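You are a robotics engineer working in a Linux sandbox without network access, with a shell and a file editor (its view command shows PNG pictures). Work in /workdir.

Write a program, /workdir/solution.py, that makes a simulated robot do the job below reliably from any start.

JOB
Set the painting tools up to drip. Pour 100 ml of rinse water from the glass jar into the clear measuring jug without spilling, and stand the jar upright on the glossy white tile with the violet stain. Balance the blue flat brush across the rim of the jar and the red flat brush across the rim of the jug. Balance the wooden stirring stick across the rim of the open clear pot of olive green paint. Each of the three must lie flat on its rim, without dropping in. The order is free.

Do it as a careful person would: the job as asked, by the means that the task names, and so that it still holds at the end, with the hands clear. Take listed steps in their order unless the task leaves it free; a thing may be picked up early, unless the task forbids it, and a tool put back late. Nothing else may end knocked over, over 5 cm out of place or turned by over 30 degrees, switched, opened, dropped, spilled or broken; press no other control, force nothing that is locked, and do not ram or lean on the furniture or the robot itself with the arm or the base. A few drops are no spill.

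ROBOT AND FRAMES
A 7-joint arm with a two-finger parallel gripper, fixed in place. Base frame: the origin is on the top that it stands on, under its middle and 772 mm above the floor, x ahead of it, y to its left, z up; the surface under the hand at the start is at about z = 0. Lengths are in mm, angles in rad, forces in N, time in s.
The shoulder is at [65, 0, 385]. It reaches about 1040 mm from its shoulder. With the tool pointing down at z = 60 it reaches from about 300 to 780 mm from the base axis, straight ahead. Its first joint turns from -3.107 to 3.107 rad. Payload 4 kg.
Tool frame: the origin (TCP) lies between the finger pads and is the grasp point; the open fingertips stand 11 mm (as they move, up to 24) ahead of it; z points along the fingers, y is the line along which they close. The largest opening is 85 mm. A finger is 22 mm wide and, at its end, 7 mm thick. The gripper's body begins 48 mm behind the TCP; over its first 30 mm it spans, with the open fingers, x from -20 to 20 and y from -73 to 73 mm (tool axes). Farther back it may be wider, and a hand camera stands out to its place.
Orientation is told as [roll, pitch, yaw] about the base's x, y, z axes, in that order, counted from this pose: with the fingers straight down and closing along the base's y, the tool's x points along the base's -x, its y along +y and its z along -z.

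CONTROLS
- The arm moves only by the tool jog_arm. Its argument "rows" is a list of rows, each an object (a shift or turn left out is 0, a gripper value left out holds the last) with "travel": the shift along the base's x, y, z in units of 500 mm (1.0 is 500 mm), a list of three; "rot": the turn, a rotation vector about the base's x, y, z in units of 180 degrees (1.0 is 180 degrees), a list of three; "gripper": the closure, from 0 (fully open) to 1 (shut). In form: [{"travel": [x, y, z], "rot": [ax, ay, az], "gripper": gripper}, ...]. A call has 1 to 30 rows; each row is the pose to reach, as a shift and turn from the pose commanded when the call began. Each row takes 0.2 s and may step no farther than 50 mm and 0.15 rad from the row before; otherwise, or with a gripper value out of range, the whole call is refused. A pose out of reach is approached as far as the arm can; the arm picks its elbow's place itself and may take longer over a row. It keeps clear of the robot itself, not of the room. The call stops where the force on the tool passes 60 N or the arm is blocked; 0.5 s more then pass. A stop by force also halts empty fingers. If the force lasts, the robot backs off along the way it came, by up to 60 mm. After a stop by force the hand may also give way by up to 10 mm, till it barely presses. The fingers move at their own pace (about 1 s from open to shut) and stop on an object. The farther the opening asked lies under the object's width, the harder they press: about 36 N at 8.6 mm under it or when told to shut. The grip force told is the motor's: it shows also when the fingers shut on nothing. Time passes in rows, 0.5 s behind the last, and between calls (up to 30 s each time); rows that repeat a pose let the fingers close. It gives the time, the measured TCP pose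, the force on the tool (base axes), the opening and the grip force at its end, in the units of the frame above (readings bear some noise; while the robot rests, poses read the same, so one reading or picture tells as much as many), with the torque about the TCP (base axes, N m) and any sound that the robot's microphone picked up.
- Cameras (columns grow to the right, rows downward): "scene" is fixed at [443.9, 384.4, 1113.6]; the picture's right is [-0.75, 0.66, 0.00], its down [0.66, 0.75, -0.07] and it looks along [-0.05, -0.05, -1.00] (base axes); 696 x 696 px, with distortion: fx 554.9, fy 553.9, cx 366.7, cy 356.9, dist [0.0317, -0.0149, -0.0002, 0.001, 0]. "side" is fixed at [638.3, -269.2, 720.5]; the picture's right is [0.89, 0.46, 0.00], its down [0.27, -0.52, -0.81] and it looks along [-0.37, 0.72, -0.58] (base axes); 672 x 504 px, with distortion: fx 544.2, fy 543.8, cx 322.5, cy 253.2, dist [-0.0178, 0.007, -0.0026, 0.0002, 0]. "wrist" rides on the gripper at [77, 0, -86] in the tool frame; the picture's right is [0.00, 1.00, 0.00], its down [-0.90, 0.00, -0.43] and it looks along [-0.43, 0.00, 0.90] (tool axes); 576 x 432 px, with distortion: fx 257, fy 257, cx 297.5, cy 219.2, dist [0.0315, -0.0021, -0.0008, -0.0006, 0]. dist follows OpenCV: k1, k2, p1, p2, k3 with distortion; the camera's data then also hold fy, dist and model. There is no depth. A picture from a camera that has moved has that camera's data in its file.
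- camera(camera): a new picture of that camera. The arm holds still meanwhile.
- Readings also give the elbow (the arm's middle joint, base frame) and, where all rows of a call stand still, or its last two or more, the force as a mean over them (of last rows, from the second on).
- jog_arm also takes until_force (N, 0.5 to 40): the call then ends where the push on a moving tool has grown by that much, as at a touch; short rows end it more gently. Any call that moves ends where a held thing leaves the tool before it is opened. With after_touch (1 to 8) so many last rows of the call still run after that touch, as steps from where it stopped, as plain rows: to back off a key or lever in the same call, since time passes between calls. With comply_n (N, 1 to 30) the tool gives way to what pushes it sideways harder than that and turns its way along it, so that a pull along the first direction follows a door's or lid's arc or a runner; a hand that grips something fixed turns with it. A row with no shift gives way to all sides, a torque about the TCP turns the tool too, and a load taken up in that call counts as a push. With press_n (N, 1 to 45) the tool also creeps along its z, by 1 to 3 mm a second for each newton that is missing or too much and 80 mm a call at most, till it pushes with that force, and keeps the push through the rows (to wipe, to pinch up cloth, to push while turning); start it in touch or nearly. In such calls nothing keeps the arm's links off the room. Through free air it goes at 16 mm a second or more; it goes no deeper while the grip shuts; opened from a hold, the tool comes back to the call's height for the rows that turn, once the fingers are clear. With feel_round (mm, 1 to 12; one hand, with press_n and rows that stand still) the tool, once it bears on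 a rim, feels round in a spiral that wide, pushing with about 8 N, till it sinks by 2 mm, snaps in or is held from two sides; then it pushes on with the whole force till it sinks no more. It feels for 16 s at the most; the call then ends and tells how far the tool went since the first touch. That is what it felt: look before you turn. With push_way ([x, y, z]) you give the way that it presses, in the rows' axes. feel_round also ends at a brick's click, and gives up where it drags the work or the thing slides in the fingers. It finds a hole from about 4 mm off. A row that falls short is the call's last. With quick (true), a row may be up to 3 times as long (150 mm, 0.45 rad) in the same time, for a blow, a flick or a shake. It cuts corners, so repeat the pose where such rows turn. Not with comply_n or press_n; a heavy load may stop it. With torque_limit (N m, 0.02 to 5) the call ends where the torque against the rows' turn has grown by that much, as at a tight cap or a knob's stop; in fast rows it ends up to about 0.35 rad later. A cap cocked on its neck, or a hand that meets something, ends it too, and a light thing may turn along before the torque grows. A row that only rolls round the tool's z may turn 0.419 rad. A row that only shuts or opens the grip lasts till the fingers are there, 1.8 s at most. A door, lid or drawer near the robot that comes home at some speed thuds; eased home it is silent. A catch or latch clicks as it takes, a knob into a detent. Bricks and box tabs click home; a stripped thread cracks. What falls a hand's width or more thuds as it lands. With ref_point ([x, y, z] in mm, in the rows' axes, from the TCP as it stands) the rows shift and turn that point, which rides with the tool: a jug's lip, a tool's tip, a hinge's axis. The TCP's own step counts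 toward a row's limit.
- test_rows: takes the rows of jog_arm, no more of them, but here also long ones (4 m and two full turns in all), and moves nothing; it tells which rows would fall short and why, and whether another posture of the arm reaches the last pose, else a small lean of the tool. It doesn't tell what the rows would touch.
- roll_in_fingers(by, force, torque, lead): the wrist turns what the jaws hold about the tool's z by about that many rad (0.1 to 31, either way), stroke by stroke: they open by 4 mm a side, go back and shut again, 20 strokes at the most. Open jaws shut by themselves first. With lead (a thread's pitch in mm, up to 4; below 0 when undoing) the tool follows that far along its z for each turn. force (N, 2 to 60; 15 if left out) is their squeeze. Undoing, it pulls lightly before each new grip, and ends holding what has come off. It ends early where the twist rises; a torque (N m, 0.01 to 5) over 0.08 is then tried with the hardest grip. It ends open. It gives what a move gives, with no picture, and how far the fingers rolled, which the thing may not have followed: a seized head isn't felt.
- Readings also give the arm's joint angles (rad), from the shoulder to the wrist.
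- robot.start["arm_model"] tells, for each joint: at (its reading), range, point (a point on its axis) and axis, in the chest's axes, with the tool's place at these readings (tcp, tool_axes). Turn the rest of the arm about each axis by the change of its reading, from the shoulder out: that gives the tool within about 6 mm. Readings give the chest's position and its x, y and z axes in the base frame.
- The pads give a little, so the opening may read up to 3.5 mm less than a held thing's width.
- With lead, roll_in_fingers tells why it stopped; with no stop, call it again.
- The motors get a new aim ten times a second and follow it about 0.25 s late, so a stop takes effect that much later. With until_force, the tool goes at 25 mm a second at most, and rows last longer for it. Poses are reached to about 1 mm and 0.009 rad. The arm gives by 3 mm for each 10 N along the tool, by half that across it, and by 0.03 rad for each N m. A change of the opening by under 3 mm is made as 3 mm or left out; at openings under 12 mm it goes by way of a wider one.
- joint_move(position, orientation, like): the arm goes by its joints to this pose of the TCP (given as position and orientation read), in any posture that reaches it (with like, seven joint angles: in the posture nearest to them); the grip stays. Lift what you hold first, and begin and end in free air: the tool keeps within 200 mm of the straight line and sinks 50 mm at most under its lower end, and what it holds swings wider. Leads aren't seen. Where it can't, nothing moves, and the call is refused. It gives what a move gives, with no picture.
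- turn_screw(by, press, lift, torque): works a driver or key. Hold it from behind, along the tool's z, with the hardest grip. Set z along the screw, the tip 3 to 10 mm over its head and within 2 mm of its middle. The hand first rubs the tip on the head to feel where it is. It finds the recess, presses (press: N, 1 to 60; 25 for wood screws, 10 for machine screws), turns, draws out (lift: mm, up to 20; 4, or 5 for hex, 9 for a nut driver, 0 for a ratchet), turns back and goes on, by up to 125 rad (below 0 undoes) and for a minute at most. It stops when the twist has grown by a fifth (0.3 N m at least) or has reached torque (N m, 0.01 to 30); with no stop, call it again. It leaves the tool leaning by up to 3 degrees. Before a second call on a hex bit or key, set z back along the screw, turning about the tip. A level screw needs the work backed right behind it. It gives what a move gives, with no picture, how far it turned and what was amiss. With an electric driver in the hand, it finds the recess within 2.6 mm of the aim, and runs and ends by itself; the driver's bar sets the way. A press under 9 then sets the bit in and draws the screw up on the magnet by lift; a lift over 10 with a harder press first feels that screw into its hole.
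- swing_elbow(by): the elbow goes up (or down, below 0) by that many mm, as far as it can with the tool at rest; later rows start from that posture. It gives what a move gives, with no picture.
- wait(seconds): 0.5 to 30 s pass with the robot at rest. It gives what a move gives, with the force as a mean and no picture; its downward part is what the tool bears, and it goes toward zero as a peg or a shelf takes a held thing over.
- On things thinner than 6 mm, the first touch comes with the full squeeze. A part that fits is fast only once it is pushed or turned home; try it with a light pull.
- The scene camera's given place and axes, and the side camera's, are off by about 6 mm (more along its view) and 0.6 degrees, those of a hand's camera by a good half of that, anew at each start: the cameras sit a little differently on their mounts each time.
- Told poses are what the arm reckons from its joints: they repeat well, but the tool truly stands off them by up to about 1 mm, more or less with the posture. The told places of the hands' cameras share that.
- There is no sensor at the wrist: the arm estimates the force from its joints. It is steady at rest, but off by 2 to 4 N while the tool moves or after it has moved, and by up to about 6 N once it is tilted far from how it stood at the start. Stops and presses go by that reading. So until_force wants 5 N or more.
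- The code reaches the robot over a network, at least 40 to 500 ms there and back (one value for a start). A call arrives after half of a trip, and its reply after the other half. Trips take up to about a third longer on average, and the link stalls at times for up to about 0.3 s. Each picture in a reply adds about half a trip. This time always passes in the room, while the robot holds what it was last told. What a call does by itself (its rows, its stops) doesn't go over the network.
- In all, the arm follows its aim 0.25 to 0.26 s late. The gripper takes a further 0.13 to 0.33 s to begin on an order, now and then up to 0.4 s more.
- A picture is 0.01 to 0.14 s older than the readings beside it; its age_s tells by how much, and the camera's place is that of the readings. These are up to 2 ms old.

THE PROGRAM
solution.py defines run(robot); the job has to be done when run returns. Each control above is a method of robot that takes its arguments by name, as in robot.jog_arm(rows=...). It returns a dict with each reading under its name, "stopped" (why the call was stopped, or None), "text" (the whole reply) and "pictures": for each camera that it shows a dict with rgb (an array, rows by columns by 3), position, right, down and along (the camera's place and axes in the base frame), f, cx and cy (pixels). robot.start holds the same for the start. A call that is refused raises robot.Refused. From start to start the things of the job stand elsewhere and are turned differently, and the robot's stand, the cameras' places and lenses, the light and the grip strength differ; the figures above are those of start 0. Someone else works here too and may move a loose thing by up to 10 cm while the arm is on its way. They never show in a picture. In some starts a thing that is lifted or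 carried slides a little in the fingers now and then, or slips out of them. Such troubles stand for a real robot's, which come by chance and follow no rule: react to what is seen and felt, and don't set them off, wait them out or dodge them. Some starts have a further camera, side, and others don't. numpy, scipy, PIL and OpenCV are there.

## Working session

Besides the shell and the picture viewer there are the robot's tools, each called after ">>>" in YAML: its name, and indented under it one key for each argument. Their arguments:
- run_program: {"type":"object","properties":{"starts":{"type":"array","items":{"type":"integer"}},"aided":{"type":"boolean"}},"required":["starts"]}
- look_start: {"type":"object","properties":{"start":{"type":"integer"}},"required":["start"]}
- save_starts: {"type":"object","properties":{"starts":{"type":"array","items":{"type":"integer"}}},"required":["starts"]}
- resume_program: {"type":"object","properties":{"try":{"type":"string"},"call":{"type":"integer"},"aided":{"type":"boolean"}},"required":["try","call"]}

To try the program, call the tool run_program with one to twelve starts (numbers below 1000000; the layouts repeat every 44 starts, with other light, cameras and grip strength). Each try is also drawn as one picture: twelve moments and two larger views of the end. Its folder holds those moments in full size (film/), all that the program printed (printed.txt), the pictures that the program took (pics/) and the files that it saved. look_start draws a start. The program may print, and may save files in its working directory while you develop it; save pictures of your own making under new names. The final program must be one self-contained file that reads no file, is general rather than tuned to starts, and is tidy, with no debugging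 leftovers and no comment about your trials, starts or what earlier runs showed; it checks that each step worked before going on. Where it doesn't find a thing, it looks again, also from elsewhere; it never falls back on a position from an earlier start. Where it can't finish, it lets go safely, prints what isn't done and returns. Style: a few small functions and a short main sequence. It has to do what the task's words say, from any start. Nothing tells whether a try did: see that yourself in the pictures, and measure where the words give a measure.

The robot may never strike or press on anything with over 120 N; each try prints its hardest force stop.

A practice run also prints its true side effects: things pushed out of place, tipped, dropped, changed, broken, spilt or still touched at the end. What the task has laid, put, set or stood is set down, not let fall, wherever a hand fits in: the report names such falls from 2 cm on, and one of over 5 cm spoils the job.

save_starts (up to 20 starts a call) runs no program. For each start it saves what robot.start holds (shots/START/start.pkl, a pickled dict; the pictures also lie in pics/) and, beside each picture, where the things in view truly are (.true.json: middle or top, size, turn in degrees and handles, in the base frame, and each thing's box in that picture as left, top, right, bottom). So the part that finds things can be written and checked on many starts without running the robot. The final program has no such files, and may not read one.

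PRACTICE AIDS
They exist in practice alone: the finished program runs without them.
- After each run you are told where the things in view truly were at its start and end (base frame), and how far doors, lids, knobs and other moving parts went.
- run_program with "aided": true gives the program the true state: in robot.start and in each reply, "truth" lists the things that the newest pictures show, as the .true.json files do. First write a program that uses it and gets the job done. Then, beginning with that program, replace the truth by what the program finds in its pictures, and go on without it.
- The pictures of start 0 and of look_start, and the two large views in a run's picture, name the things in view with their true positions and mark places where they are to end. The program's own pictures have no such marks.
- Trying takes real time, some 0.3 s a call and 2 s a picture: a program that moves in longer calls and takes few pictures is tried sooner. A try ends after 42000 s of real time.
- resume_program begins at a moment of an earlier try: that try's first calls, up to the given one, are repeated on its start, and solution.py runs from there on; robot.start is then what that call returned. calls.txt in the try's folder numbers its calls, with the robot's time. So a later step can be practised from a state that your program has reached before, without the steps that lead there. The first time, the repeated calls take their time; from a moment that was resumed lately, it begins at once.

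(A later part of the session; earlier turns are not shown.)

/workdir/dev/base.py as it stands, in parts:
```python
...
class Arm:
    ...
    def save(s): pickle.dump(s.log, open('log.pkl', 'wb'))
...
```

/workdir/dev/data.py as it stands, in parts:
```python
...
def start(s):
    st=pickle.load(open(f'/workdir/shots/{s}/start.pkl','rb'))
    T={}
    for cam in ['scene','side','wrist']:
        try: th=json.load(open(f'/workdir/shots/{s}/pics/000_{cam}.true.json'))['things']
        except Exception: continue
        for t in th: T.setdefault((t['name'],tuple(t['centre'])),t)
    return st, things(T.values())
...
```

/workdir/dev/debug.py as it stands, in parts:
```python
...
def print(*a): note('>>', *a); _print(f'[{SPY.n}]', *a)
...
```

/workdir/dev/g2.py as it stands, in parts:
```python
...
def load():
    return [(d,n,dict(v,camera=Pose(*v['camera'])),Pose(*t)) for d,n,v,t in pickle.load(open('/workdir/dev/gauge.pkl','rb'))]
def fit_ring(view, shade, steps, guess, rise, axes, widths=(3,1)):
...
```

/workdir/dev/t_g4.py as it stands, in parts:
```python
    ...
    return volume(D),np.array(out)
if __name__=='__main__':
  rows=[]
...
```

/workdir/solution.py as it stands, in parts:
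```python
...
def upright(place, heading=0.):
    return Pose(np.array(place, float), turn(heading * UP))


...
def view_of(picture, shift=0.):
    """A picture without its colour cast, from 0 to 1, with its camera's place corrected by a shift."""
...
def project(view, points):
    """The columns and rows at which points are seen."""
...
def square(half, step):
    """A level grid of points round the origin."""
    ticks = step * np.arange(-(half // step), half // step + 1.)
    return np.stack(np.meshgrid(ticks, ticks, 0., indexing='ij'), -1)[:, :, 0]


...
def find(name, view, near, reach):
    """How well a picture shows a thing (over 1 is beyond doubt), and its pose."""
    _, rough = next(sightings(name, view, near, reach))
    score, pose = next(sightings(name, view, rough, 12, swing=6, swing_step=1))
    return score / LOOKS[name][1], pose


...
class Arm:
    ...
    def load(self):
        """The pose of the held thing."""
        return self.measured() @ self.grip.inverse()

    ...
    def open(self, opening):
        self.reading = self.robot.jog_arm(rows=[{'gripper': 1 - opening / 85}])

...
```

>>> run_program:
  starts: [282,283,284,285,287,289,292,294,296,302,304,305]

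```text
start 282: the program ran to its end; ended at 523 s after 315 calls; force stops 0; side effects: none; picture: runs/020_start282/film.png
truly, at the start (base frame, mm): rinse jar middle [565.0, 477.0, 50.0], turned 164.0 degrees; measuring jug middle [236.0, 148.0, 73.0], turned -4.0 degrees; mixing tile middle [632.0, 660.0, 4.0], turned -142.0 degrees; flat brush middle [464.0, 657.0, 8.0], turned -132.0 degrees; stirring stick middle [269.0, 566.0, 2.0], turned 135.0 degrees; pot of olive paint middle [394.0, 493.0, 27.0], turned 22.0 degrees; flat brush middle [420.0, 687.0, 8.0], turned -137.0 degrees; canvas middle [173.0, 435.0, 9.0], turned 42.0 degrees
truly, at the end (base frame, mm): rinse jar middle [634.0, 661.0, 58.0], turned 169.0 degrees; measuring jug middle [236.0, 148.0, 73.0], turned -4.0 degrees; mixing tile middle [632.0, 660.0, 4.0], turned -142.0 degrees; flat brush middle [642.0, 666.0, 115.0], turned -135.0 degrees; stirring stick middle [395.0, 492.0, 56.0], turned 135.0 degrees; pot of olive paint middle [394.0, 493.0, 27.0], turned 22.0 degrees; flat brush middle [217.0, 145.0, 151.0], turned 31.0 degrees; canvas middle [46.0, 308.0, 9.0], turned 47.0 degrees; canvas middle [173.0, 435.0, 9.0], turned 42.0 degrees
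truly, parts that move: speed dial turns from 0 (shut) to 120 (open) degrees: 0 at the start, 0 to 0 on the way, 0 at the end; pouring medium pump slides from 0 (shut) to 13 (open) mm: -0 at the start, -0 to -0 on the way, -0 at the end; spin painter lid turns from 0 (shut) to 98 (open) degrees: -0 at the start, -0 to -0 on the way, -0 at the end; spin platter turns from 0 (shut) to 360 (open) degrees: -0 at the start, -0 to -0 on the way, -0 at the end
poured 98 ml
done

start 283: the program ran to its end; ended at 733 s after 393 calls; force stops 0; side effects: stir stick lies in olive pot, not on its rim; picture: runs/020_start283/film.png
truly, at the start (base frame, mm): rinse jar middle [541.0, 374.0, 50.0], turned 98.0 degrees; measuring jug middle [301.0, 102.0, 73.0], turned 23.0 degrees; mixing tile middle [690.0, 580.0, 4.0], turned 5.0 degrees; flat brush middle [499.0, 622.0, 8.0], turned -132.0 degrees; stirring stick middle [287.0, 544.0, 2.0], turned -27.0 degrees; pot of olive paint middle [447.0, 467.0, 27.0], turned 119.0 degrees; flat brush middle [456.0, 651.0, 8.0], turned -137.0 degrees
truly, at the end (base frame, mm): rinse jar middle [541.0, 374.0, 50.0], turned 98.0 degrees; measuring jug middle [301.0, 102.0, 73.0], turned 23.0 degrees; mixing tile middle [690.0, 580.0, 4.0], turned 5.0 degrees; flat brush middle [499.0, 622.0, 8.0], turned -132.0 degrees; stirring stick middle [287.0, 544.0, 2.0], turned -27.0 degrees; pot of olive paint middle [447.0, 467.0, 27.0], turned 119.0 degrees; flat brush middle [456.0, 651.0, 8.0], turned -137.0 degrees; canvas middle [209.0, 399.0, 9.0], turned 42.0 degrees
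truly, parts that move: speed dial turns from 0 (shut) to 120 (open) degrees: 0 at the start, 0 to 0 on the way, 0 at the end; pouring medium pump slides from 0 (shut) to 13 (open) mm: -0 at the start, -0 to -0 on the way, -0 at the end; spin painter lid turns from 0 (shut) to 98 (open) degrees: -0 at the start, -0 to -0 on the way, -0 at the end; spin platter turns from 0 (shut) to 360 (open) degrees: -0 at the start, -0 to -0 on the way, -0 at the end; heat switch turns from 8 (shut) to -8 (open) degrees: 8 at the start, 8 to 8 on the way, 8 at the end
survey: the pot is not found
survey: the pot is not found
survey: the pot is not found
survey: the pot is not found
not done: nothing of the job, since the things are not all found

start 284: the program ran to its end; ended at 553 s after 323 calls; force stops 0; side effects: none; picture: runs/020_start284/film.png
truly, at the start (base frame, mm): rinse jar middle [671.0, 199.0, 50.0], turned -159.0 degrees; measuring jug middle [969.0, 121.0, 73.0], turned -172.0 degrees; mixing tile middle [281.0, 119.0, 4.0], turned 21.0 degrees; flat brush middle [407.0, -37.0, 8.0], turned 3.0 degrees; stirring stick middle [732.0, 56.0, 2.0], turned 165.0 degrees; pot of olive paint middle [541.0, 40.0, 27.0], turned -179.0 degrees; flat brush middle [417.0, -88.0, 8.0], turned -2.0 degrees; speed dial middle [300.0, -180.0, 81.0], turned to 0.0 degrees (shut 0.0, open 120.0); spin painter lid middle [390.0, -376.0, 165.0], turned to -0.0 degrees (shut 0.0, open 98.0); pouring medium pump middle [672.0, -398.0, 200.0], slid to -0.0 (shut 0.0, open 13.0)
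truly, at the end (base frame, mm): rinse jar middle [283.0, 115.0, 58.0], turned 120.0 degrees; measuring jug middle [969.0, 121.0, 73.0], turned -172.0 degrees; mixing tile middle [281.0, 119.0, 4.0], turned 21.0 degrees; flat brush middle [269.0, 116.0, 115.0], turned -15.0 degrees; stirring stick middle [540.0, 39.0, 56.0], turned 150.0 degrees; pot of olive paint middle [541.0, 40.0, 27.0], turned -179.0 degrees; flat brush middle [989.0, 121.0, 151.0], turned -179.0 degrees; canvas middle [950.0, -85.0, 9.0], turned -178.0 degrees; canvas middle [770.0, -85.0, 9.0], turned 177.0 degrees; pot of red paint middle [950.0, -225.0, 27.0], turned 172.0 degrees; pot of yellow paint middle [865.0, -235.0, 27.0], turned 172.0 degrees
truly, parts that move: speed dial turns from 0 (shut) to 120 (open) degrees: 0 at the start, 0 to 0 on the way, 0 at the end; spin painter lid turns from 0 (shut) to 98 (open) degrees: -0 at the start, -0 to -0 on the way, -0 at the end; pouring medium pump slides from 0 (shut) to 13 (open) mm: -0 at the start, -0 to -0 on the way, -0 at the end; heat switch turns from 8 (shut) to -8 (open) degrees: 8 at the start, 8 to 8 on the way, 8 at the end; spin platter turns from 0 (shut) to 360 (open) degrees: -0 at the start, -0 to -0 on the way, -0 at the end; dial turns from 0 (shut) to 355 (open) degrees: 0 at the start, 0 to 0 on the way, 0 at the end; drying cabinet door turns from 0 (shut) to 115 (open) degrees: 0 at the start, 0 to 0 on the way, 0 at the end
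poured 102 ml
done

start 285: the program ran to its end; ended at 524 s after 313 calls; force stops 0; side effects: none; picture: runs/020_start285/film.png
truly, at the start (base frame, mm): rinse jar middle [504.0, 344.0, 50.0], turned 149.0 degrees; measuring jug middle [282.0, 106.0, 73.0], turned -153.0 degrees; mixing tile middle [714.0, 632.0, 4.0], turned -161.0 degrees; flat brush middle [499.0, 622.0, 8.0], turned -132.0 degrees; stirring stick middle [304.0, 530.0, 2.0], turned 135.0 degrees; pot of olive paint middle [409.0, 467.0, 27.0], turned -50.0 degrees; flat brush middle [456.0, 651.0, 8.0], turned -137.0 degrees; pouring medium pump middle [57.0, 690.0, 200.0], slid to -0.0 (shut 0.0, open 13.0); canvas middle [209.0, 400.0, 9.0], turned 42.0 degrees; pot of pink paint middle [99.0, 495.0, 27.0], turned 37.0 degrees; pot of yellow paint middle [35.0, 438.0, 27.0], turned 37.0 degrees; mixing cup middle [156.0, 559.0, 27.0], turned 45.0 degrees; pot lid middle [-18.0, 513.0, 50.0], turned 45.0 degrees; canvas middle [81.0, 272.0, 9.0], turned 47.0 degrees; pot of red paint middle [-18.0, 371.0, 27.0], turned 37.0 degrees; pot of white paint middle [-18.0, 513.0, 27.0], turned 45.0 degrees
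truly, at the end (base frame, mm): rinse jar middle [708.0, 625.0, 58.0], turned 109.0 degrees; measuring jug middle [282.0, 106.0, 73.0], turned -153.0 degrees; mixing tile middle [714.0, 632.0, 4.0], turned -161.0 degrees; flat brush middle [716.0, 632.0, 115.0], turned -135.0 degrees; stirring stick middle [412.0, 469.0, 56.0], turned 135.0 degrees; pot of olive paint middle [409.0, 467.0, 27.0], turned -50.0 degrees; flat brush middle [293.0, 116.0, 151.0], turned -30.0 degrees; canvas middle [81.0, 272.0, 9.0], turned 47.0 degrees; canvas middle [209.0, 400.0, 9.0], turned 42.0 degrees
truly, parts that move: pouring medium pump slides from 0 (shut) to 13 (open) mm: -0 at the start, -0 to -0 on the way, -0 at the end; speed dial turns from 0 (shut) to 120 (open) degrees: 0 at the start, 0 to 0 on the way, 0 at the end; spin painter lid turns from 0 (shut) to 98 (open) degrees: -0 at the start, -0 to -0 on the way, -0 at the end; spin platter turns from 0 (shut) to 360 (open) degrees: -0 at the start, -0 to -0 on the way, -0 at the end; heat switch turns from 8 (shut) to -8 (open) degrees: 8 at the start, 8 to 8 on the way, 8 at the end
poured 100 ml
done

start 287: the program ran to its end; ended at 526 s after 315 calls; force stops 0; side effects: none; picture: runs/020_start287/film.png
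truly, at the start (base frame, mm): rinse jar middle [369.0, -503.0, 50.0], turned -156.0 degrees; measuring jug middle [91.0, -241.0, 73.0], turned 35.0 degrees; mixing tile middle [514.0, -718.0, 4.0], turned 136.0 degrees; flat brush middle [622.0, -499.0, 8.0], turned 138.0 degrees; stirring stick middle [530.0, -304.0, 2.0], turned 45.0 degrees; pot of olive paint middle [423.0, -404.0, 27.0], turned -152.0 degrees; flat brush middle [651.0, -455.0, 8.0], turned 133.0 degrees
truly, at the end (base frame, mm): rinse jar middle [514.0, -721.0, 58.0], turned -125.0 degrees; measuring jug middle [91.0, -241.0, 73.0], turned 35.0 degrees; mixing tile middle [514.0, -718.0, 4.0], turned 136.0 degrees; flat brush middle [519.0, -728.0, 115.0], turned 120.0 degrees; stirring stick middle [423.0, -405.0, 56.0], turned 45.0 degrees; pot of olive paint middle [423.0, -404.0, 27.0], turned -152.0 degrees; flat brush middle [85.0, -248.0, 152.0], turned -136.0 degrees; canvas middle [272.0, -81.0, 9.0], turned -43.0 degrees
truly, parts that move: speed dial turns from 0 (shut) to 120 (open) degrees: 0 at the start, 0 to 0 on the way, 0 at the end; pouring medium pump slides from 0 (shut) to 13 (open) mm: -0 at the start, -0 to -0 on the way, -0 at the end; spin painter lid turns from 0 (shut) to 98 (open) degrees: -0 at the start, -0 to -0 on the way, -0 at the end; spin platter turns from 0 (shut) to 360 (open) degrees: -0 at the start, -0 to -0 on the way, -0 at the end; heat switch turns from 8 (shut) to -8 (open) degrees: 8 at the start, 8 to 8 on the way, 8 at the end
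poured 101 ml
done

start 289: the program ran to its end; ended at 521 s after 299 calls; force stops 0; side effects: none; picture: runs/020_start289/film.png
truly, at the start (base frame, mm): rinse jar middle [542.0, 341.0, 50.0], turned 177.0 degrees; measuring jug middle [316.0, 185.0, 73.0], turned -178.0 degrees; mixing tile middle [651.0, 561.0, 4.0], turned -115.0 degrees; flat brush middle [499.0, 622.0, 8.0], turned -132.0 degrees; stirring stick middle [367.0, 508.0, 2.0], turned 157.0 degrees; pot of olive paint middle [470.0, 424.0, 27.0], turned 40.0 degrees; flat brush middle [456.0, 651.0, 8.0], turned -137.0 degrees; pouring medium pump middle [57.0, 690.0, 200.0], slid to -0.0 (shut 0.0, open 13.0); pot lid middle [-18.0, 513.0, 50.0], turned 45.0 degrees; pot of yellow paint middle [35.0, 438.0, 27.0], turned 37.0 degrees; pot of red paint middle [-18.0, 371.0, 27.0], turned 37.0 degrees; pot of pink paint middle [-173.0, 342.0, 83.0], turned -7.0 degrees; pot of pink paint middle [99.0, 495.0, 27.0], turned 37.0 degrees; canvas middle [81.0, 272.0, 9.0], turned 47.0 degrees; pot of white paint middle [-18.0, 513.0, 27.0], turned 45.0 degrees
truly, at the end (base frame, mm): rinse jar middle [653.0, 564.0, 58.0], turned 141.0 degrees; measuring jug middle [316.0, 185.0, 73.0], turned -178.0 degrees; mixing tile middle [651.0, 561.0, 4.0], turned -115.0 degrees; flat brush middle [661.0, 573.0, 115.0], turned -135.0 degrees; stirring stick middle [469.0, 423.0, 56.0], turned 165.0 degrees; pot of olive paint middle [470.0, 424.0, 27.0], turned 40.0 degrees; flat brush middle [327.0, 191.0, 152.0], turned -60.0 degrees; canvas middle [209.0, 399.0, 9.0], turned 42.0 degrees; canvas middle [81.0, 272.0, 9.0], turned 47.0 degrees
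truly, parts that move: pouring medium pump slides from 0 (shut) to 13 (open) mm: -0 at the start, -0 to -0 on the way, -0 at the end; speed dial turns from 0 (shut) to 120 (open) degrees: 0 at the start, 0 to 0 on the way, 0 at the end; spin painter lid turns from 0 (shut) to 98 (open) degrees: -0 at the start, -0 to -0 on the way, -0 at the end; spin platter turns from 0 (shut) to 360 (open) degrees: -0 at the start, -0 to -0 on the way, -0 at the end; heat switch turns from 8 (shut) to -8 (open) degrees: 8 at the start, 8 to 8 on the way, 8 at the end
poured 98 ml
done

start 292: the program ran to its end; ended at 550 s after 311 calls; force stops 0; side effects: none; picture: runs/020_start292/film.png
truly, at the start (base frame, mm): rinse jar middle [435.0, 388.0, 50.0], turned -83.0 degrees; measuring jug middle [295.0, 245.0, 73.0], turned -4.0 degrees; mixing tile middle [669.0, 658.0, 4.0], turned -66.0 degrees; flat brush middle [464.0, 657.0, 8.0], turned -132.0 degrees; stirring stick middle [255.0, 539.0, 2.0], turned 131.0 degrees; pot of olive paint middle [393.0, 509.0, 27.0], turned 142.0 degrees; flat brush middle [420.0, 687.0, 8.0], turned -137.0 degrees; canvas middle [173.0, 435.0, 9.0], turned 42.0 degrees; canvas middle [46.0, 308.0, 9.0], turned 47.0 degrees
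truly, at the end (base frame, mm): rinse jar middle [665.0, 653.0, 58.0], turned -127.0 degrees; measuring jug middle [295.0, 245.0, 73.0], turned -4.0 degrees; mixing tile middle [669.0, 658.0, 4.0], turned -66.0 degrees; flat brush middle [675.0, 660.0, 115.0], turned -135.0 degrees; stirring stick middle [393.0, 512.0, 56.0], turned 135.0 degrees; pot of olive paint middle [393.0, 509.0, 27.0], turned 142.0 degrees; flat brush middle [276.0, 254.0, 152.0], turned -46.0 degrees; canvas middle [173.0, 435.0, 9.0], turned 42.0 degrees; canvas middle [46.0, 308.0, 9.0], turned 47.0 degrees; pot of pink paint middle [64.0, 530.0, 27.0], turned 37.0 degrees; pot of yellow paint middle [0.0, 474.0, 27.0], turned 37.0 degrees; mixing cup middle [120.0, 594.0, 27.0], turned 45.0 degrees; pot of red paint middle [-53.0, 407.0, 27.0], turned 37.0 degrees
truly, parts that move: speed dial turns from 0 (shut) to 120 (open) degrees: 0 at the start, 0 to 0 on the way, 0 at the end; pouring medium pump slides from 0 (shut) to 13 (open) mm: -0 at the start, -0 to -0 on the way, -0 at the end; spin painter lid turns from 0 (shut) to 98 (open) degrees: -0 at the start, -0 to -0 on the way, -0 at the end; spin platter turns from 0 (shut) to 360 (open) degrees: -0 at the start, -0 to -0 on the way, -0 at the end
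poured 105 ml
done

start 294: the program ran to its end; ended at 558 s after 316 calls; force stops 0; side effects: none; picture: runs/020_start294/film.png
truly, at the start (base frame, mm): rinse jar middle [454.0, 376.0, 50.0], turned -7.0 degrees; measuring jug middle [273.0, 236.0, 73.0], turned 74.0 degrees; mixing tile middle [619.0, 520.0, 4.0], turned 116.0 degrees; flat brush middle [464.0, 657.0, 8.0], turned -132.0 degrees; stirring stick middle [269.0, 566.0, 2.0], turned 135.0 degrees; pot of olive paint middle [385.0, 456.0, 27.0], turned 39.0 degrees; flat brush middle [421.0, 687.0, 8.0], turned -137.0 degrees; canvas middle [173.0, 435.0, 9.0], turned 42.0 degrees; pouring medium pump middle [21.0, 725.0, 200.0], slid to -0.0 (shut 0.0, open 13.0); pot of pink paint middle [64.0, 530.0, 27.0], turned 37.0 degrees
truly, at the end (base frame, mm): rinse jar middle [621.0, 521.0, 58.0], turned -53.0 degrees; measuring jug middle [273.0, 236.0, 73.0], turned 74.0 degrees; mixing tile middle [619.0, 520.0, 4.0], turned 116.0 degrees; flat brush middle [630.0, 530.0, 115.0], turned -136.0 degrees; stirring stick middle [386.0, 456.0, 56.0], turned 135.0 degrees; pot of olive paint middle [385.0, 456.0, 27.0], turned 39.0 degrees; flat brush middle [262.0, 226.0, 152.0], turned -31.0 degrees; canvas middle [173.0, 435.0, 9.0], turned 42.0 degrees; canvas middle [46.0, 308.0, 9.0], turned 47.0 degrees; pot of pink paint middle [64.0, 530.0, 27.0], turned 37.0 degrees; pot of yellow paint middle [0.0, 474.0, 27.0], turned 37.0 degrees; pot of red paint middle [-53.0, 407.0, 27.0], turned 37.0 degrees; mixing cup middle [120.0, 594.0, 27.0], turned 45.0 degrees
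truly, parts that move: pouring medium pump slides from 0 (shut) to 13 (open) mm: -0 at the start, -0 to -0 on the way, -0 at the end; speed dial turns from 0 (shut) to 120 (open) degrees: 0 at the start, 0 to 0 on the way, 0 at the end; spin painter lid turns from 0 (shut) to 98 (open) degrees: -0 at the start, -0 to -0 on the way, -0 at the end; spin platter turns from 0 (shut) to 360 (open) degrees: -0 at the start, -0 to -0 on the way, -0 at the end; heat switch turns from 8 (shut) to -8 (open) degrees: 8 at the start, 8 to 8 on the way, 8 at the end
poured 97 ml
done

start 296: the program ran to its end; ended at 578 s after 308 calls; force stops 0; side effects: none; picture: runs/020_start296/film.png
truly, at the start (base frame, mm): rinse jar middle [453.0, 289.0, 50.0], turned -9.0 degrees; measuring jug middle [272.0, 160.0, 73.0], turned -55.0 degrees; mixing tile middle [729.0, 647.0, 4.0], turned 102.0 degrees; flat brush middle [464.0, 657.0, 8.0], turned -132.0 degrees; stirring stick middle [269.0, 566.0, 2.0], turned 135.0 degrees; pot of olive paint middle [374.0, 415.0, 27.0], turned -153.0 degrees; flat brush middle [421.0, 687.0, 8.0], turned -137.0 degrees
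truly, at the end (base frame, mm): rinse jar middle [721.0, 637.0, 58.0], turned -61.0 degrees; measuring jug middle [272.0, 160.0, 73.0], turned -55.0 degrees; mixing tile middle [729.0, 647.0, 4.0], turned 102.0 degrees; flat brush middle [728.0, 642.0, 115.0], turned -136.0 degrees; stirring stick middle [375.0, 415.0, 56.0], turned 135.0 degrees; pot of olive paint middle [374.0, 415.0, 27.0], turned -153.0 degrees; flat brush middle [258.0, 175.0, 152.0], turned -16.0 degrees; canvas middle [46.0, 308.0, 9.0], turned 47.0 degrees; canvas middle [173.0, 435.0, 9.0], turned 42.0 degrees
truly, parts that move: pouring medium pump slides from 0 (shut) to 13 (open) mm: -0 at the start, -0 to -0 on the way, -0 at the end; speed dial turns from 0 (shut) to 120 (open) degrees: 0 at the start, 0 to 0 on the way, 0 at the end; spin painter lid turns from 0 (shut) to 98 (open) degrees: -0 at the start, -0 to -0 on the way, -0 at the end; spin platter turns from 0 (shut) to 360 (open) degrees: -0 at the start, -0 to -0 on the way, -0 at the end; heat switch turns from 8 (shut) to -8 (open) degrees: 8 at the start, 8 to 8 on the way, 8 at the end
poured 99 ml
done

start 302: the program ran to its end; ended at 552 s after 354 calls; force stops 0; side effects: none; picture: runs/020_start302/film.png
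truly, at the start (base frame, mm): rinse jar middle [536.0, 318.0, 50.0], turned -122.0 degrees; measuring jug middle [240.0, 186.0, 73.0], turned -128.0 degrees; mixing tile middle [644.0, 500.0, 4.0], turned -126.0 degrees; flat brush middle [499.0, 622.0, 8.0], turned -132.0 degrees; stirring stick middle [304.0, 530.0, 2.0], turned 135.0 degrees; pot of olive paint middle [461.0, 471.0, 27.0], turned -139.0 degrees; flat brush middle [456.0, 651.0, 8.0], turned -137.0 degrees; pouring medium pump middle [57.0, 690.0, 200.0], slid to -0.0 (shut 0.0, open 13.0); canvas middle [209.0, 399.0, 9.0], turned 42.0 degrees; pot of pink paint middle [99.0, 495.0, 27.0], turned 37.0 degrees; mixing cup middle [156.0, 559.0, 27.0], turned 45.0 degrees; pot of yellow paint middle [35.0, 438.0, 27.0], turned 37.0 degrees; pot lid middle [-18.0, 513.0, 50.0], turned 45.0 degrees; canvas middle [81.0, 272.0, 9.0], turned 47.0 degrees; mixing cup middle [205.0, 629.0, 27.0], turned 45.0 degrees; pot of red paint middle [-18.0, 371.0, 27.0], turned 37.0 degrees
truly, at the end (base frame, mm): rinse jar middle [647.0, 500.0, 58.0], turned -159.0 degrees; measuring jug middle [240.0, 186.0, 73.0], turned -128.0 degrees; mixing tile middle [644.0, 500.0, 4.0], turned -126.0 degrees; flat brush middle [655.0, 510.0, 115.0], turned -135.0 degrees; stirring stick middle [462.0, 471.0, 56.0], turned 135.0 degrees; pot of olive paint middle [461.0, 471.0, 27.0], turned -139.0 degrees; flat brush middle [241.0, 198.0, 152.0], turned -15.0 degrees; canvas middle [81.0, 272.0, 9.0], turned 47.0 degrees; canvas middle [209.0, 399.0, 9.0], turned 42.0 degrees; pot of yellow paint middle [35.0, 438.0, 27.0], turned 37.0 degrees; pot of red paint middle [-18.0, 371.0, 27.0], turned 37.0 degrees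; pot of pink paint middle [99.0, 495.0, 27.0], turned 37.0 degrees; mixing cup middle [156.0, 559.0, 27.0], turned 45.0 degrees; pot lid middle [-18.0, 513.0, 50.0], turned 45.0 degrees
truly, parts that move: pouring medium pump slides from 0 (shut) to 13 (open) mm: -0 at the start, -0 to -0 on the way, -0 at the end; speed dial turns from 0 (shut) to 120 (open) degrees: 0 at the start, 0 to 0 on the way, 0 at the end; spin painter lid turns from 0 (shut) to 98 (open) degrees: -0 at the start, -0 to -0 on the way, -0 at the end; spin platter turns from 0 (shut) to 360 (open) degrees: -0 at the start, -0 to -0 on the way, -0 at the end
poured 104 ml
done

start 304: the program ran to its end; ended at 589 s after 356 calls; force stops 0; side effects: none; picture: runs/020_start304/film.png
truly, at the start (base frame, mm): rinse jar middle [399.0, 477.0, 50.0], turned 42.0 degrees; measuring jug middle [314.0, 242.0, 73.0], turned -84.0 degrees; mixing tile middle [571.0, 567.0, 4.0], turned 71.0 degrees; flat brush middle [429.0, 622.0, 8.0], turned -132.0 degrees; stirring stick middle [233.0, 530.0, 2.0], turned 135.0 degrees; pot of olive paint middle [489.0, 324.0, 27.0], turned 114.0 degrees; flat brush middle [385.0, 651.0, 8.0], turned -137.0 degrees
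truly, at the end (base frame, mm): rinse jar middle [573.0, 568.0, 58.0], turned -9.0 degrees; measuring jug middle [314.0, 242.0, 73.0], turned -84.0 degrees; mixing tile middle [571.0, 567.0, 4.0], turned 71.0 degrees; flat brush middle [581.0, 576.0, 115.0], turned -135.0 degrees; stirring stick middle [490.0, 325.0, 56.0], turned 120.0 degrees; pot of olive paint middle [489.0, 324.0, 27.0], turned 114.0 degrees; flat brush middle [307.0, 263.0, 152.0], turned -45.0 degrees; canvas middle [138.0, 399.0, 9.0], turned 42.0 degrees
truly, parts that move: speed dial turns from 0 (shut) to 120 (open) degrees: 0 at the start, 0 to 0 on the way, 0 at the end; spin painter lid turns from 0 (shut) to 98 (open) degrees: -0 at the start, -0 to -0 on the way, -0 at the end; pouring medium pump slides from 0 (shut) to 13 (open) mm: -0 at the start, -0 to -0 on the way, -0 at the end; spin platter turns from 0 (shut) to 360 (open) degrees: -0 at the start, -0 to -0 on the way, -0 at the end
poured 99 ml
done

start 305: the program ran to its end; ended at 498 s after 314 calls; force stops 0; side effects: none; picture: runs/020_start305/film.png
truly, at the start (base frame, mm): rinse jar middle [452.0, 347.0, 50.0], turned 104.0 degrees; measuring jug middle [252.0, 112.0, 73.0], turned -177.0 degrees; mixing tile middle [675.0, 494.0, 4.0], turned 179.0 degrees; flat brush middle [499.0, 622.0, 8.0], turned -132.0 degrees; stirring stick middle [304.0, 530.0, 2.0], turned 135.0 degrees; pot of olive paint middle [339.0, 256.0, 27.0], turned -79.0 degrees; flat brush middle [456.0, 651.0, 8.0], turned -137.0 degrees; pouring medium pump middle [57.0, 690.0, 200.0], slid to -0.0 (shut 0.0, open 13.0); pot of pink paint middle [-173.0, 342.0, 83.0], turned -7.0 degrees; pot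 lid middle [-18.0, 513.0, 50.0], turned 45.0 degrees; pot of red paint middle [-18.0, 371.0, 27.0], turned 37.0 degrees; pot of yellow paint middle [35.0, 438.0, 27.0], turned 37.0 degrees; pot lid middle [-173.0, 343.0, 50.0], turned -4.0 degrees; pot of black paint middle [-218.0, 281.0, 83.0], turned 164.0 degrees; pot of white paint middle [-18.0, 513.0, 27.0], turned 45.0 degrees; pot of pink paint middle [99.0, 495.0, 27.0], turned 37.0 degrees
truly, at the end (base frame, mm): rinse jar middle [679.0, 495.0, 58.0], turned 56.0 degrees; measuring jug middle [252.0, 112.0, 73.0], turned -177.0 degrees; mixing tile middle [675.0, 494.0, 4.0], turned 179.0 degrees; flat brush middle [690.0, 501.0, 115.0], turned -135.0 degrees; stirring stick middle [341.0, 258.0, 56.0], turned 120.0 degrees; pot of olive paint middle [339.0, 256.0, 27.0], turned -79.0 degrees; flat brush middle [264.0, 115.0, 151.0], turned -31.0 degrees; canvas middle [81.0, 272.0, 9.0], turned 47.0 degrees; canvas middle [209.0, 399.0, 9.0], turned 42.0 degrees; pot of red paint middle [-18.0, 371.0, 27.0], turned 37.0 degrees; pot of yellow paint middle [35.0, 438.0, 27.0], turned 37.0 degrees
truly, parts that move: pouring medium pump slides from 0 (shut) to 13 (open) mm: -0 at the start, -0 to -0 on the way, -0 at the end; speed dial turns from 0 (shut) to 120 (open) degrees: 0 at the start, 0 to 0 on the way, 0 at the end; spin painter lid turns from 0 (shut) to 98 (open) degrees: -0 at the start, -0 to -0 on the way, -0 at the end; spin platter turns from 0 (shut) to 360 (open) degrees: -0 at the start, -0 to -0 on the way, -0 at the end
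poured 100 ml
done
```

```bash
cd /workdir; ls runs/020_start283; ls runs/020_start283/pics | wc -l; ls runs/020_start283/pics | head -30; head -c 1500 runs/020_start283/calls.txt
```

```text
calls.txt
film
film.png
pics
printed.txt
solution.py
156
000_scene.json
000_scene.png
000_side.json
000_side.png
000_wrist.json
000_wrist.png
002_scene.json
002_scene.png
008_wrist.json
008_wrist.png
014_wrist.json
014_wrist.png
020_wrist.json
020_wrist.png
027_wrist.json
027_wrist.png
034_wrist.json
034_wrist.png
041_wrist.json
041_wrist.png
049_wrist.json
049_wrist.png
057_wrist.json
057_wrist.png
063_wrist.json
063_wrist.png
069_wrist.json
069_wrist.png
075_wrist.json
075_wrist.png
1 0.8 s jog_arm
2 0.9 s camera
3 5.5 s joint_move
4 5.6 s test_rows
5 6.5 s jog_arm
6 7.6 s wait
7 7.7 s camera
8 14.8 s joint_move
9 15.0 s test_rows
10 15.8 s jog_arm
11 16.9 s wait
12 17.0 s camera
13 18.5 s test_rows
14 18.6 s test_rows
15 20.4 s jog_arm
16 21.6 s wait
17 21.7 s camera
18 22.9 s jog_arm
19 28.7 s joint_move
20 28.9 s test_rows
21 29.9 s jog_arm
22 31.0 s wait
23 31.1 s camera
24 33.1 s jog_arm
25 38.9 s joint_move
26 39.0 s test_rows
27 40.2 s jog_arm
28 41.3 s wait
29 41.4 s camera
30 43.2 s jog_arm
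31 49.1 s joint_move
32 49.2 s test_rows
33 50.2 s jog_arm
34 51.3 s wait
35 51.5 s camera
36 77.9 s jog_arm
37 90.6 s joint_move
38 90.7 s test_rows
39 91.8 s jog_arm
40 92.9 s wait
41 93.0 s camera
42 96.5 s jog_arm
43 104.3 s joint_move
44 104.5 s test_rows
45 105.3 s jog_arm
46 106.4 s wait
47 106.5 s camera
48 111.8 s joint_move
49 111.9 s test_rows
50 112.7 s jog_arm
51 113.8 s wait
52 113.9 s camera
53 119.2 s joint_move
54 119.3 s test_rows
55 120.2 s jog_arm
56 121.3 s wait
57 121.4 s camera
58 125.3 s joint_move
59 125.5 s test_rows
60 126.3 s jog_arm
61 127.4 s wait
62 127.5 s camera
63 139.7 s joint_move
64 139.8 s test_rows
65 140.6 s jog_arm
66 141.7 s wait
67 141.9 s camera
68 146.3 s joint_move
69 146.4 s test_rows
70 147.2 s jog_arm
71 148.3 s wait
72 148.4 s camera
73 160.3 s joint_move
74 160.4 s test_rows
75 161.2 s jog_arm
76 162.3 s wait
77 162.4 s camera
78 165.7 s joint_move
79 165.8 s test_rows
80 166.6 s jog_arm
81 167.7 s wait
82 16
```

View /workdir/runs/020_start283/film.png

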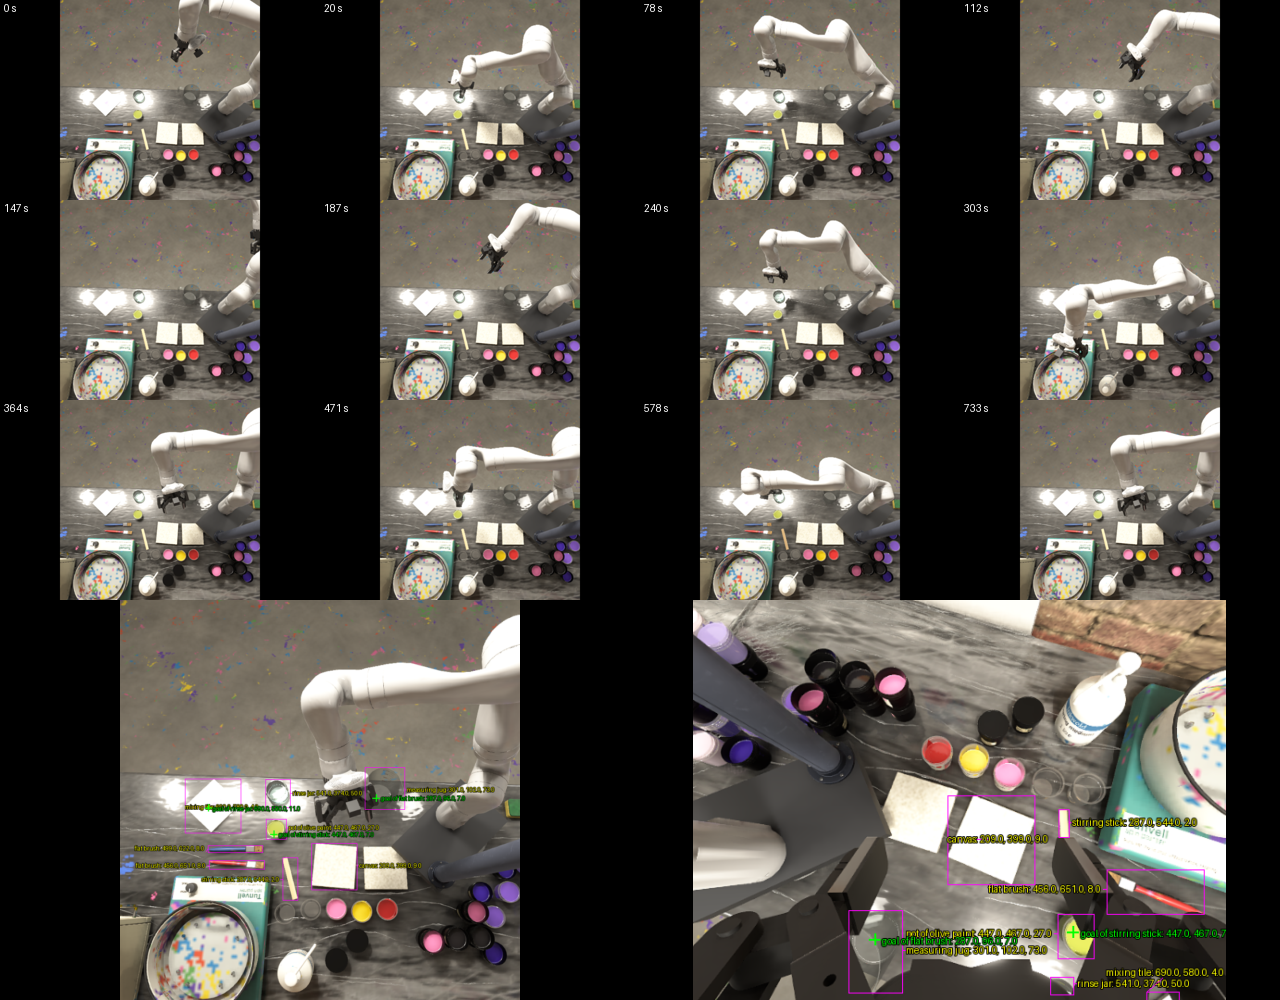

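```bash
cd /workdir; cat dev/data.py | head -60; cat runs/020_start283/pics/008_wrist.json | head -c 700; echo; cat dev/t_scene.py | head -40
```

```text
import pickle, json, numpy as np, glob
def start(s):
    st=pickle.load(open(f'/workdir/shots/{s}/start.pkl','rb'))
    T={}
    for cam in ['scene','side','wrist']:
        try: th=json.load(open(f'/workdir/shots/{s}/pics/000_{cam}.true.json'))['things']
        except Exception: continue
        for t in th: T.setdefault((t['name'],tuple(t['centre'])),t)
    return st, things(T.values())
def things(ts):
    out={}; br=[]
    for t in ts:
        n=t['name']; c=np.array(t['centre'][:2],float)
        if 'yaw' not in t: continue
        y=np.radians(t['yaw'])
        if n=='rinse jar': out['jar']=(c,y)
        if n=='measuring jug': out['jug']=(c-14*np.array([np.cos(y),np.sin(y)]),y+np.pi)
        if n=='mixing tile': out['tile']=(c,y)
        if n=='stirring stick': out['stick']=(c,y)
        if n=='pot of olive paint': out['pot']=(c,y)
        if n=='flat brush': br.append((c,y))
    if len(br)==2:
        a,b=br
        # blue lies on the side of the table's front edge, where the jar is
        ref=out.get('jar',out.get('pot'))[0]; m=(a[1]+b[1])/2 if abs(a[1]-b[1])<1 else (a[1]+b[1])/2+np.pi
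        n=np.array([-np.sin(m),np.cos(m)])
        if abs((a[0]-ref)@n)>abs((b[0]-ref)@n): a,b=b,a
        out['blue'],out['red']=a,b
    return out
{"position": [247.2, 138.8, 531.9], "right": [0.8076, 0.5896, -0.0006], "down": [0.5775, -0.7908, 0.203], "along": [0.1193, -0.1644, -0.9791], "f": 257.0, "cx": 297.5, "cy": 219.2, "fy": 257.0, "dist": [0.0315, -0.0021, -0.0008, -0.0006, 0], "model": "radial", "age_s": 0.034}
import sys,time; sys.path.insert(0,'dev')
from vis import *; from data import *
names=sys.argv[1].split(','); S=eval(sys.argv[2])
for s in S:
    st,T=start(s); v=dict(st['pictures']['scene']); v['rgb']=balanced(v['rgb']); v['clear']=np.ones(v['rgb'].shape[:2],np.float32)
    P=np.array(v['position']); A=np.array(v['along']); c=(P-A*P[2]/A[2])[:2]
    out=[]; t0=time.time()
    for n in names:
        H=np.radians(np.arange(0,LOOKS[n][0],{'jar':360,'pot':360,'jug':30}.get(n,10)))
        sc,g=scores(n,[v],c,650,2,H); b=sc.max(0)
        d=np.linalg.norm(g-T[n][0],axis=2); near=d<35
        i=np.unravel_index(np.where(near,b,-9).argmax(),b.shape); j=np.unravel_index(np.where(d>90,b,-9).argmax(),b.shape)
        dh=(np.degrees(H[sc[:,i[0],i[1]].argmax()]-T[n][1])+LOOKS[n][0]/2)%LOOKS[n][0]-LOOKS[n][0]/2
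        out.append(f"{n} {b[i]:.2f}/{b[j]:.2f}{'!!' if b[j]>b[i] else '! ' if b[j]>.8*b[i] else '  '} e{d[i]:2.0f}"+(f" h{dh:4.0f}" if len(H)>1 else ''))
    print(f'{s:2d}',' | '.join(out),f'{time.time()-t0:.0f}s',flush=True)
```

```bash
cd /workdir; cat > dev/t_hue.py <<'EOF'
import sys,json,glob,os,re; sys.path.insert(0,'/workdir'); sys.path.insert(0,'/workdir/dev')
import numpy as np, cv2, pickle
from PIL import Image
import solution as S
from data import start
def pic(path):
    d=json.load(open(path[:-4]+'.json')); d['rgb']=np.array(Image.open(path).convert('RGB')); return d
def hsv_at(view,xy,z=46,r=14):
    px=S.project(view,np.array([*xy,z])+S.square(r,2))
    if px.min()<0 or px[...,0].max()>view['rgb'].shape[1] or px[...,1].max()>view['rgb'].shape[0]: return None
    rgb=cv2.remap(view['rgb'],px,None,cv2.INTER_LINEAR)
    return np.median(cv2.cvtColor(rgb,cv2.COLOR_RGB2HSV).reshape(-1,3),0), np.median(rgb.reshape(-1,3),0)
if __name__=='__main__':
    np.set_printoptions(precision=2,suppress=True)
    for p in sorted(glob.glob('runs/020_start283/pics/*.png'))[:22]:
        raw=pic(p); v=S.view_of(raw); r=hsv_at(v,(447,467))
        rgb=raw['rgb'].astype(np.float32)+1; c=rgb/rgb.mean(2,keepdims=True); c=np.median(c[abs(c-1).max(2)<.2],0)
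        if r is not None: print(os.path.basename(p),*r,'cast',c, '%.2f'%S.find('pot',v,S.upright([447,467,0]),30)[0])
    H=[]
    for s in range(60):
        st,T=start(s); r=hsv_at(S.view_of(st['pictures']['scene']),T['pot'][0]); H.append(r[0])
    H=np.array(H); print(np.sort(H[:,0]).round(0)); print(np.sort(H[:,2]).round(2))
EOF
python dev/t_hue.py
```

```text
000_scene.png [68.9   0.5   0.91] [0.84 0.91 0.46] cast [1.09 1.01 0.9 ] 2.16
000_side.png [67.63  0.58  0.92] [0.85 0.92 0.39] cast [1.14 0.99 0.87] 1.69
000_wrist.png [60.    0.18  1.  ] [1.   1.   0.82] cast [1.09 1.01 0.9 ] 0.69
002_scene.png [68.9   0.5   0.91] [0.84 0.91 0.46] cast [1.09 1.01 0.9 ] 2.16
008_wrist.png [60.    0.29  1.  ] [1.   1.   0.71] cast [1.09 1.   0.91] 0.88
014_wrist.png [60.    0.41  1.  ] [1.   1.   0.59] cast [1.09 1.01 0.91] 0.31
020_wrist.png [60.    0.12  1.  ] [1.   1.   0.88] cast [1.08 1.   0.91] 0.13
027_wrist.png [60.41  0.54  1.  ] [1.   1.   0.46] cast [1.08 1.   0.91] 1.14
034_wrist.png [60.14  0.16  1.  ] [1.   1.   0.84] cast [1.08 1.   0.91] 0.18
041_wrist.png [60.    0.44  1.  ] [1.   1.   0.56] cast [1.09 1.   0.91] 0.23
057_wrist.png [60.    0.52  1.  ] [1.   1.   0.48] cast [1.09 1.   0.91] 0.59
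063_wrist.png [60.    0.43  1.  ] [1.   1.   0.57] cast [1.09 1.   0.91] 0.29
075_wrist.png [24.08  0.02  0.31] [0.31 0.31 0.31] cast [1.08 1.   0.91] 0.00
093_wrist.png [60.05  0.37  1.  ] [1.   1.   0.63] cast [1.08 1.   0.91] 0.83
098_wrist.png [57.84  0.16  0.2 ] [0.2  0.2  0.18] cast [1.08 1.   0.92] 0.37
104_wrist.png [60.06  0.47  1.  ] [1.   1.   0.53] cast [1.09 1.01 0.91] 0.41
110_wrist.png [60.1   0.41  1.  ] [1.   1.   0.59] cast [1.09 1.   0.91] 0.48
114_scene.png [68.7  0.5  0.9] [0.84 0.9  0.45] cast [1.09 1.01 0.9 ] 2.18
[60. 67. 67. 67. 67. 67. 67. 67. 67. 67. 67. 67. 67. 67. 67. 67. 67. 67.
 67. 67. 67. 67. 67. 67. 67. 67. 67. 67. 67. 67. 68. 68. 68. 68. 68. 68.
 68. 68. 68. 68. 68. 68. 68. 68. 68. 68. 68. 68. 68. 68. 68. 68. 68. 68.
 68. 68. 68. 69. 71. 74.]
[0.49 0.52 0.6  0.62 0.62 0.62 0.63 0.66 0.68 0.68 0.68 0.69 0.69 0.7
 0.71 0.72 0.73 0.74 0.74 0.74 0.74 0.75 0.77 0.77 0.77 0.78 0.79 0.79
 0.79 0.79 0.8  0.8  0.81 0.81 0.82 0.82 0.82 0.82 0.83 0.84 0.84 0.85
 0.85 0.85 0.85 0.86 0.87 0.87 0.87 0.88 0.88 0.89 0.9  0.91 0.91 0.92
 0.94 0.95 0.95 1.  ]
```

```bash
cd /workdir; python - <<'EOF'
from PIL import Image
fs=['008','014','020','041','057','063']
W=Image.new('RGB',(576*3,432*2))
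for i,f in enumerate(fs): W.paste(Image.open(f'runs/020_start283/pics/{f}_wrist.png'),(576*(i%3),432*(i//3)))
W.resize((1440,720)).save('/tmp/m.png')
EOF
```

```text
(no output)
```

View /tmp/m.png

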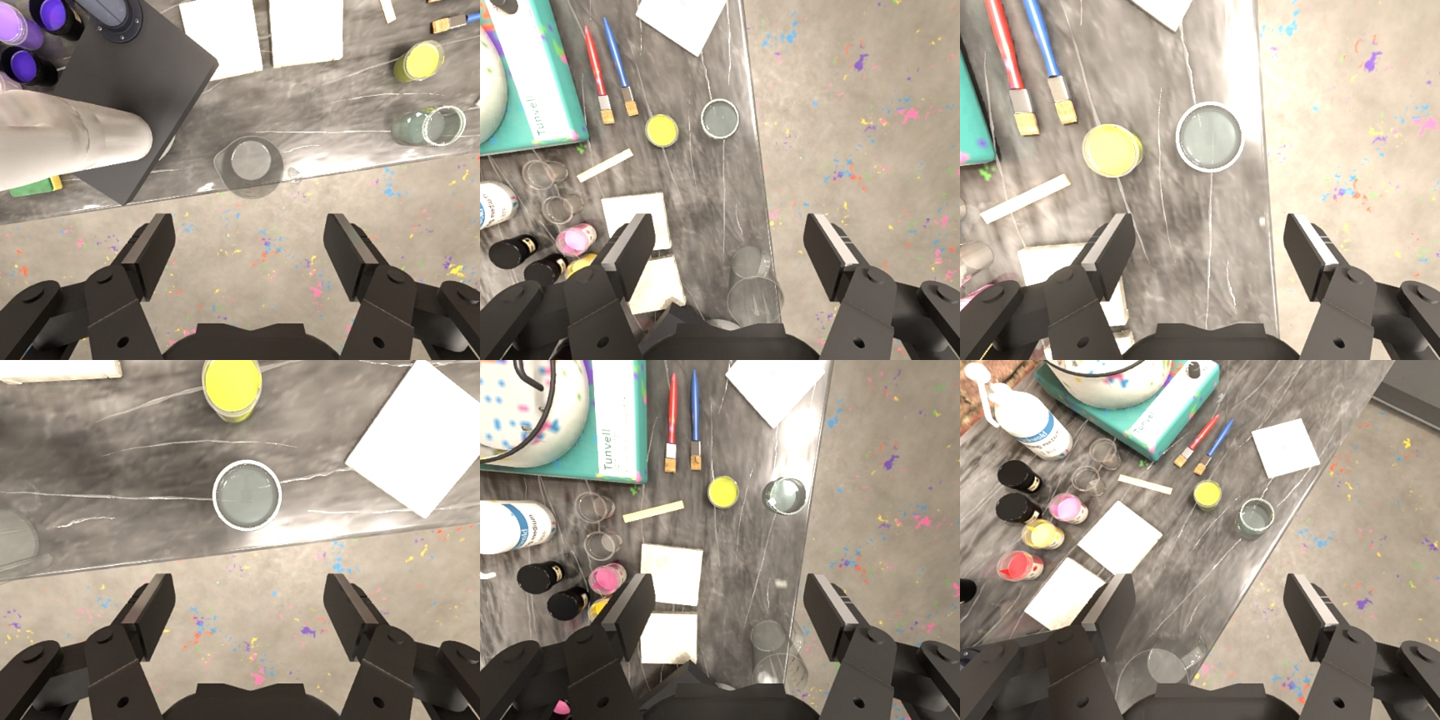

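```bash
cd /workdir; cat > dev/t_hue2.py <<'EOF'
import sys; sys.path.insert(0,'/workdir/dev')
from t_hue import *
np.set_printoptions(precision=2,suppress=True,linewidth=200)
for f in ['000_scene','000_side','008_wrist','014_wrist','020_wrist','041_wrist','057_wrist','063_wrist']:
    raw=pic(f'runs/020_start283/pics/{f}.png'); v=S.view_of(raw); w=dict(v,rgb=raw['rgb'].astype(np.float32))
    a,b=hsv_at(w,(447,467)),hsv_at(w,(35,438))
    print(f,'olive',a and a[1],'yellow',b and b[1], 'stain %.2f tile %.2f'%(S.find('stain',v,S.upright([690,580,0]),40)[0],S.find('tile',v,S.upright([690,580,0]),40)[0]))
n=0
for p in sorted(glob.glob('runs/020_start283/pics/*.png')):
    v=S.view_of(pic(p)); s=S.find('stain',v,S.upright([690,580,0]),40)[0]
    if s>.3: print(os.path.basename(p),round(float(s),2),end='; ')
EOF
python dev/t_hue2.py; python - <<'EOF'
from PIL import Image
a=Image.open('/workdir/runs/020_start283/pics/002_scene.png'); b=Image.open('/workdir/runs/020_start283/pics/000_side.png')
W=Image.new('RGB',(696+672,696)); W.paste(a,(0,0)); W.paste(b,(696,0)); W.save('/tmp/m.png')
EOF
```

```text
000_scene olive [214.56 215.36  94.96] yellow [254.64 253.95  99.78] stain 0.00 tile 1.16
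000_side olive [217.04 202.12  74.96] yellow [252.64 228.98  84.21] stain 5.22 tile 1.86
008_wrist olive [255.   255.   150.17] yellow None stain 0.00 tile 0.10
014_wrist olive [255.   255.   124.66] yellow [86.98 78.5  71.  ] stain 0.00 tile 0.73
020_wrist olive [255.   255.   190.01] yellow None stain 0.00 tile 0.16
041_wrist olive [255.   255.   118.27] yellow None stain 0.00 tile 1.14
057_wrist olive [255.   255.   102.11] yellow [65.98 53.1  35.04] stain 0.00 tile 0.66
063_wrist olive [255.   255.   121.53] yellow [254.95 255.   206.28] stain 0.00 tile 1.22
000_side.png 5.22; 258_wrist.png 2.86; 358_wrist.png 1.13; 
```

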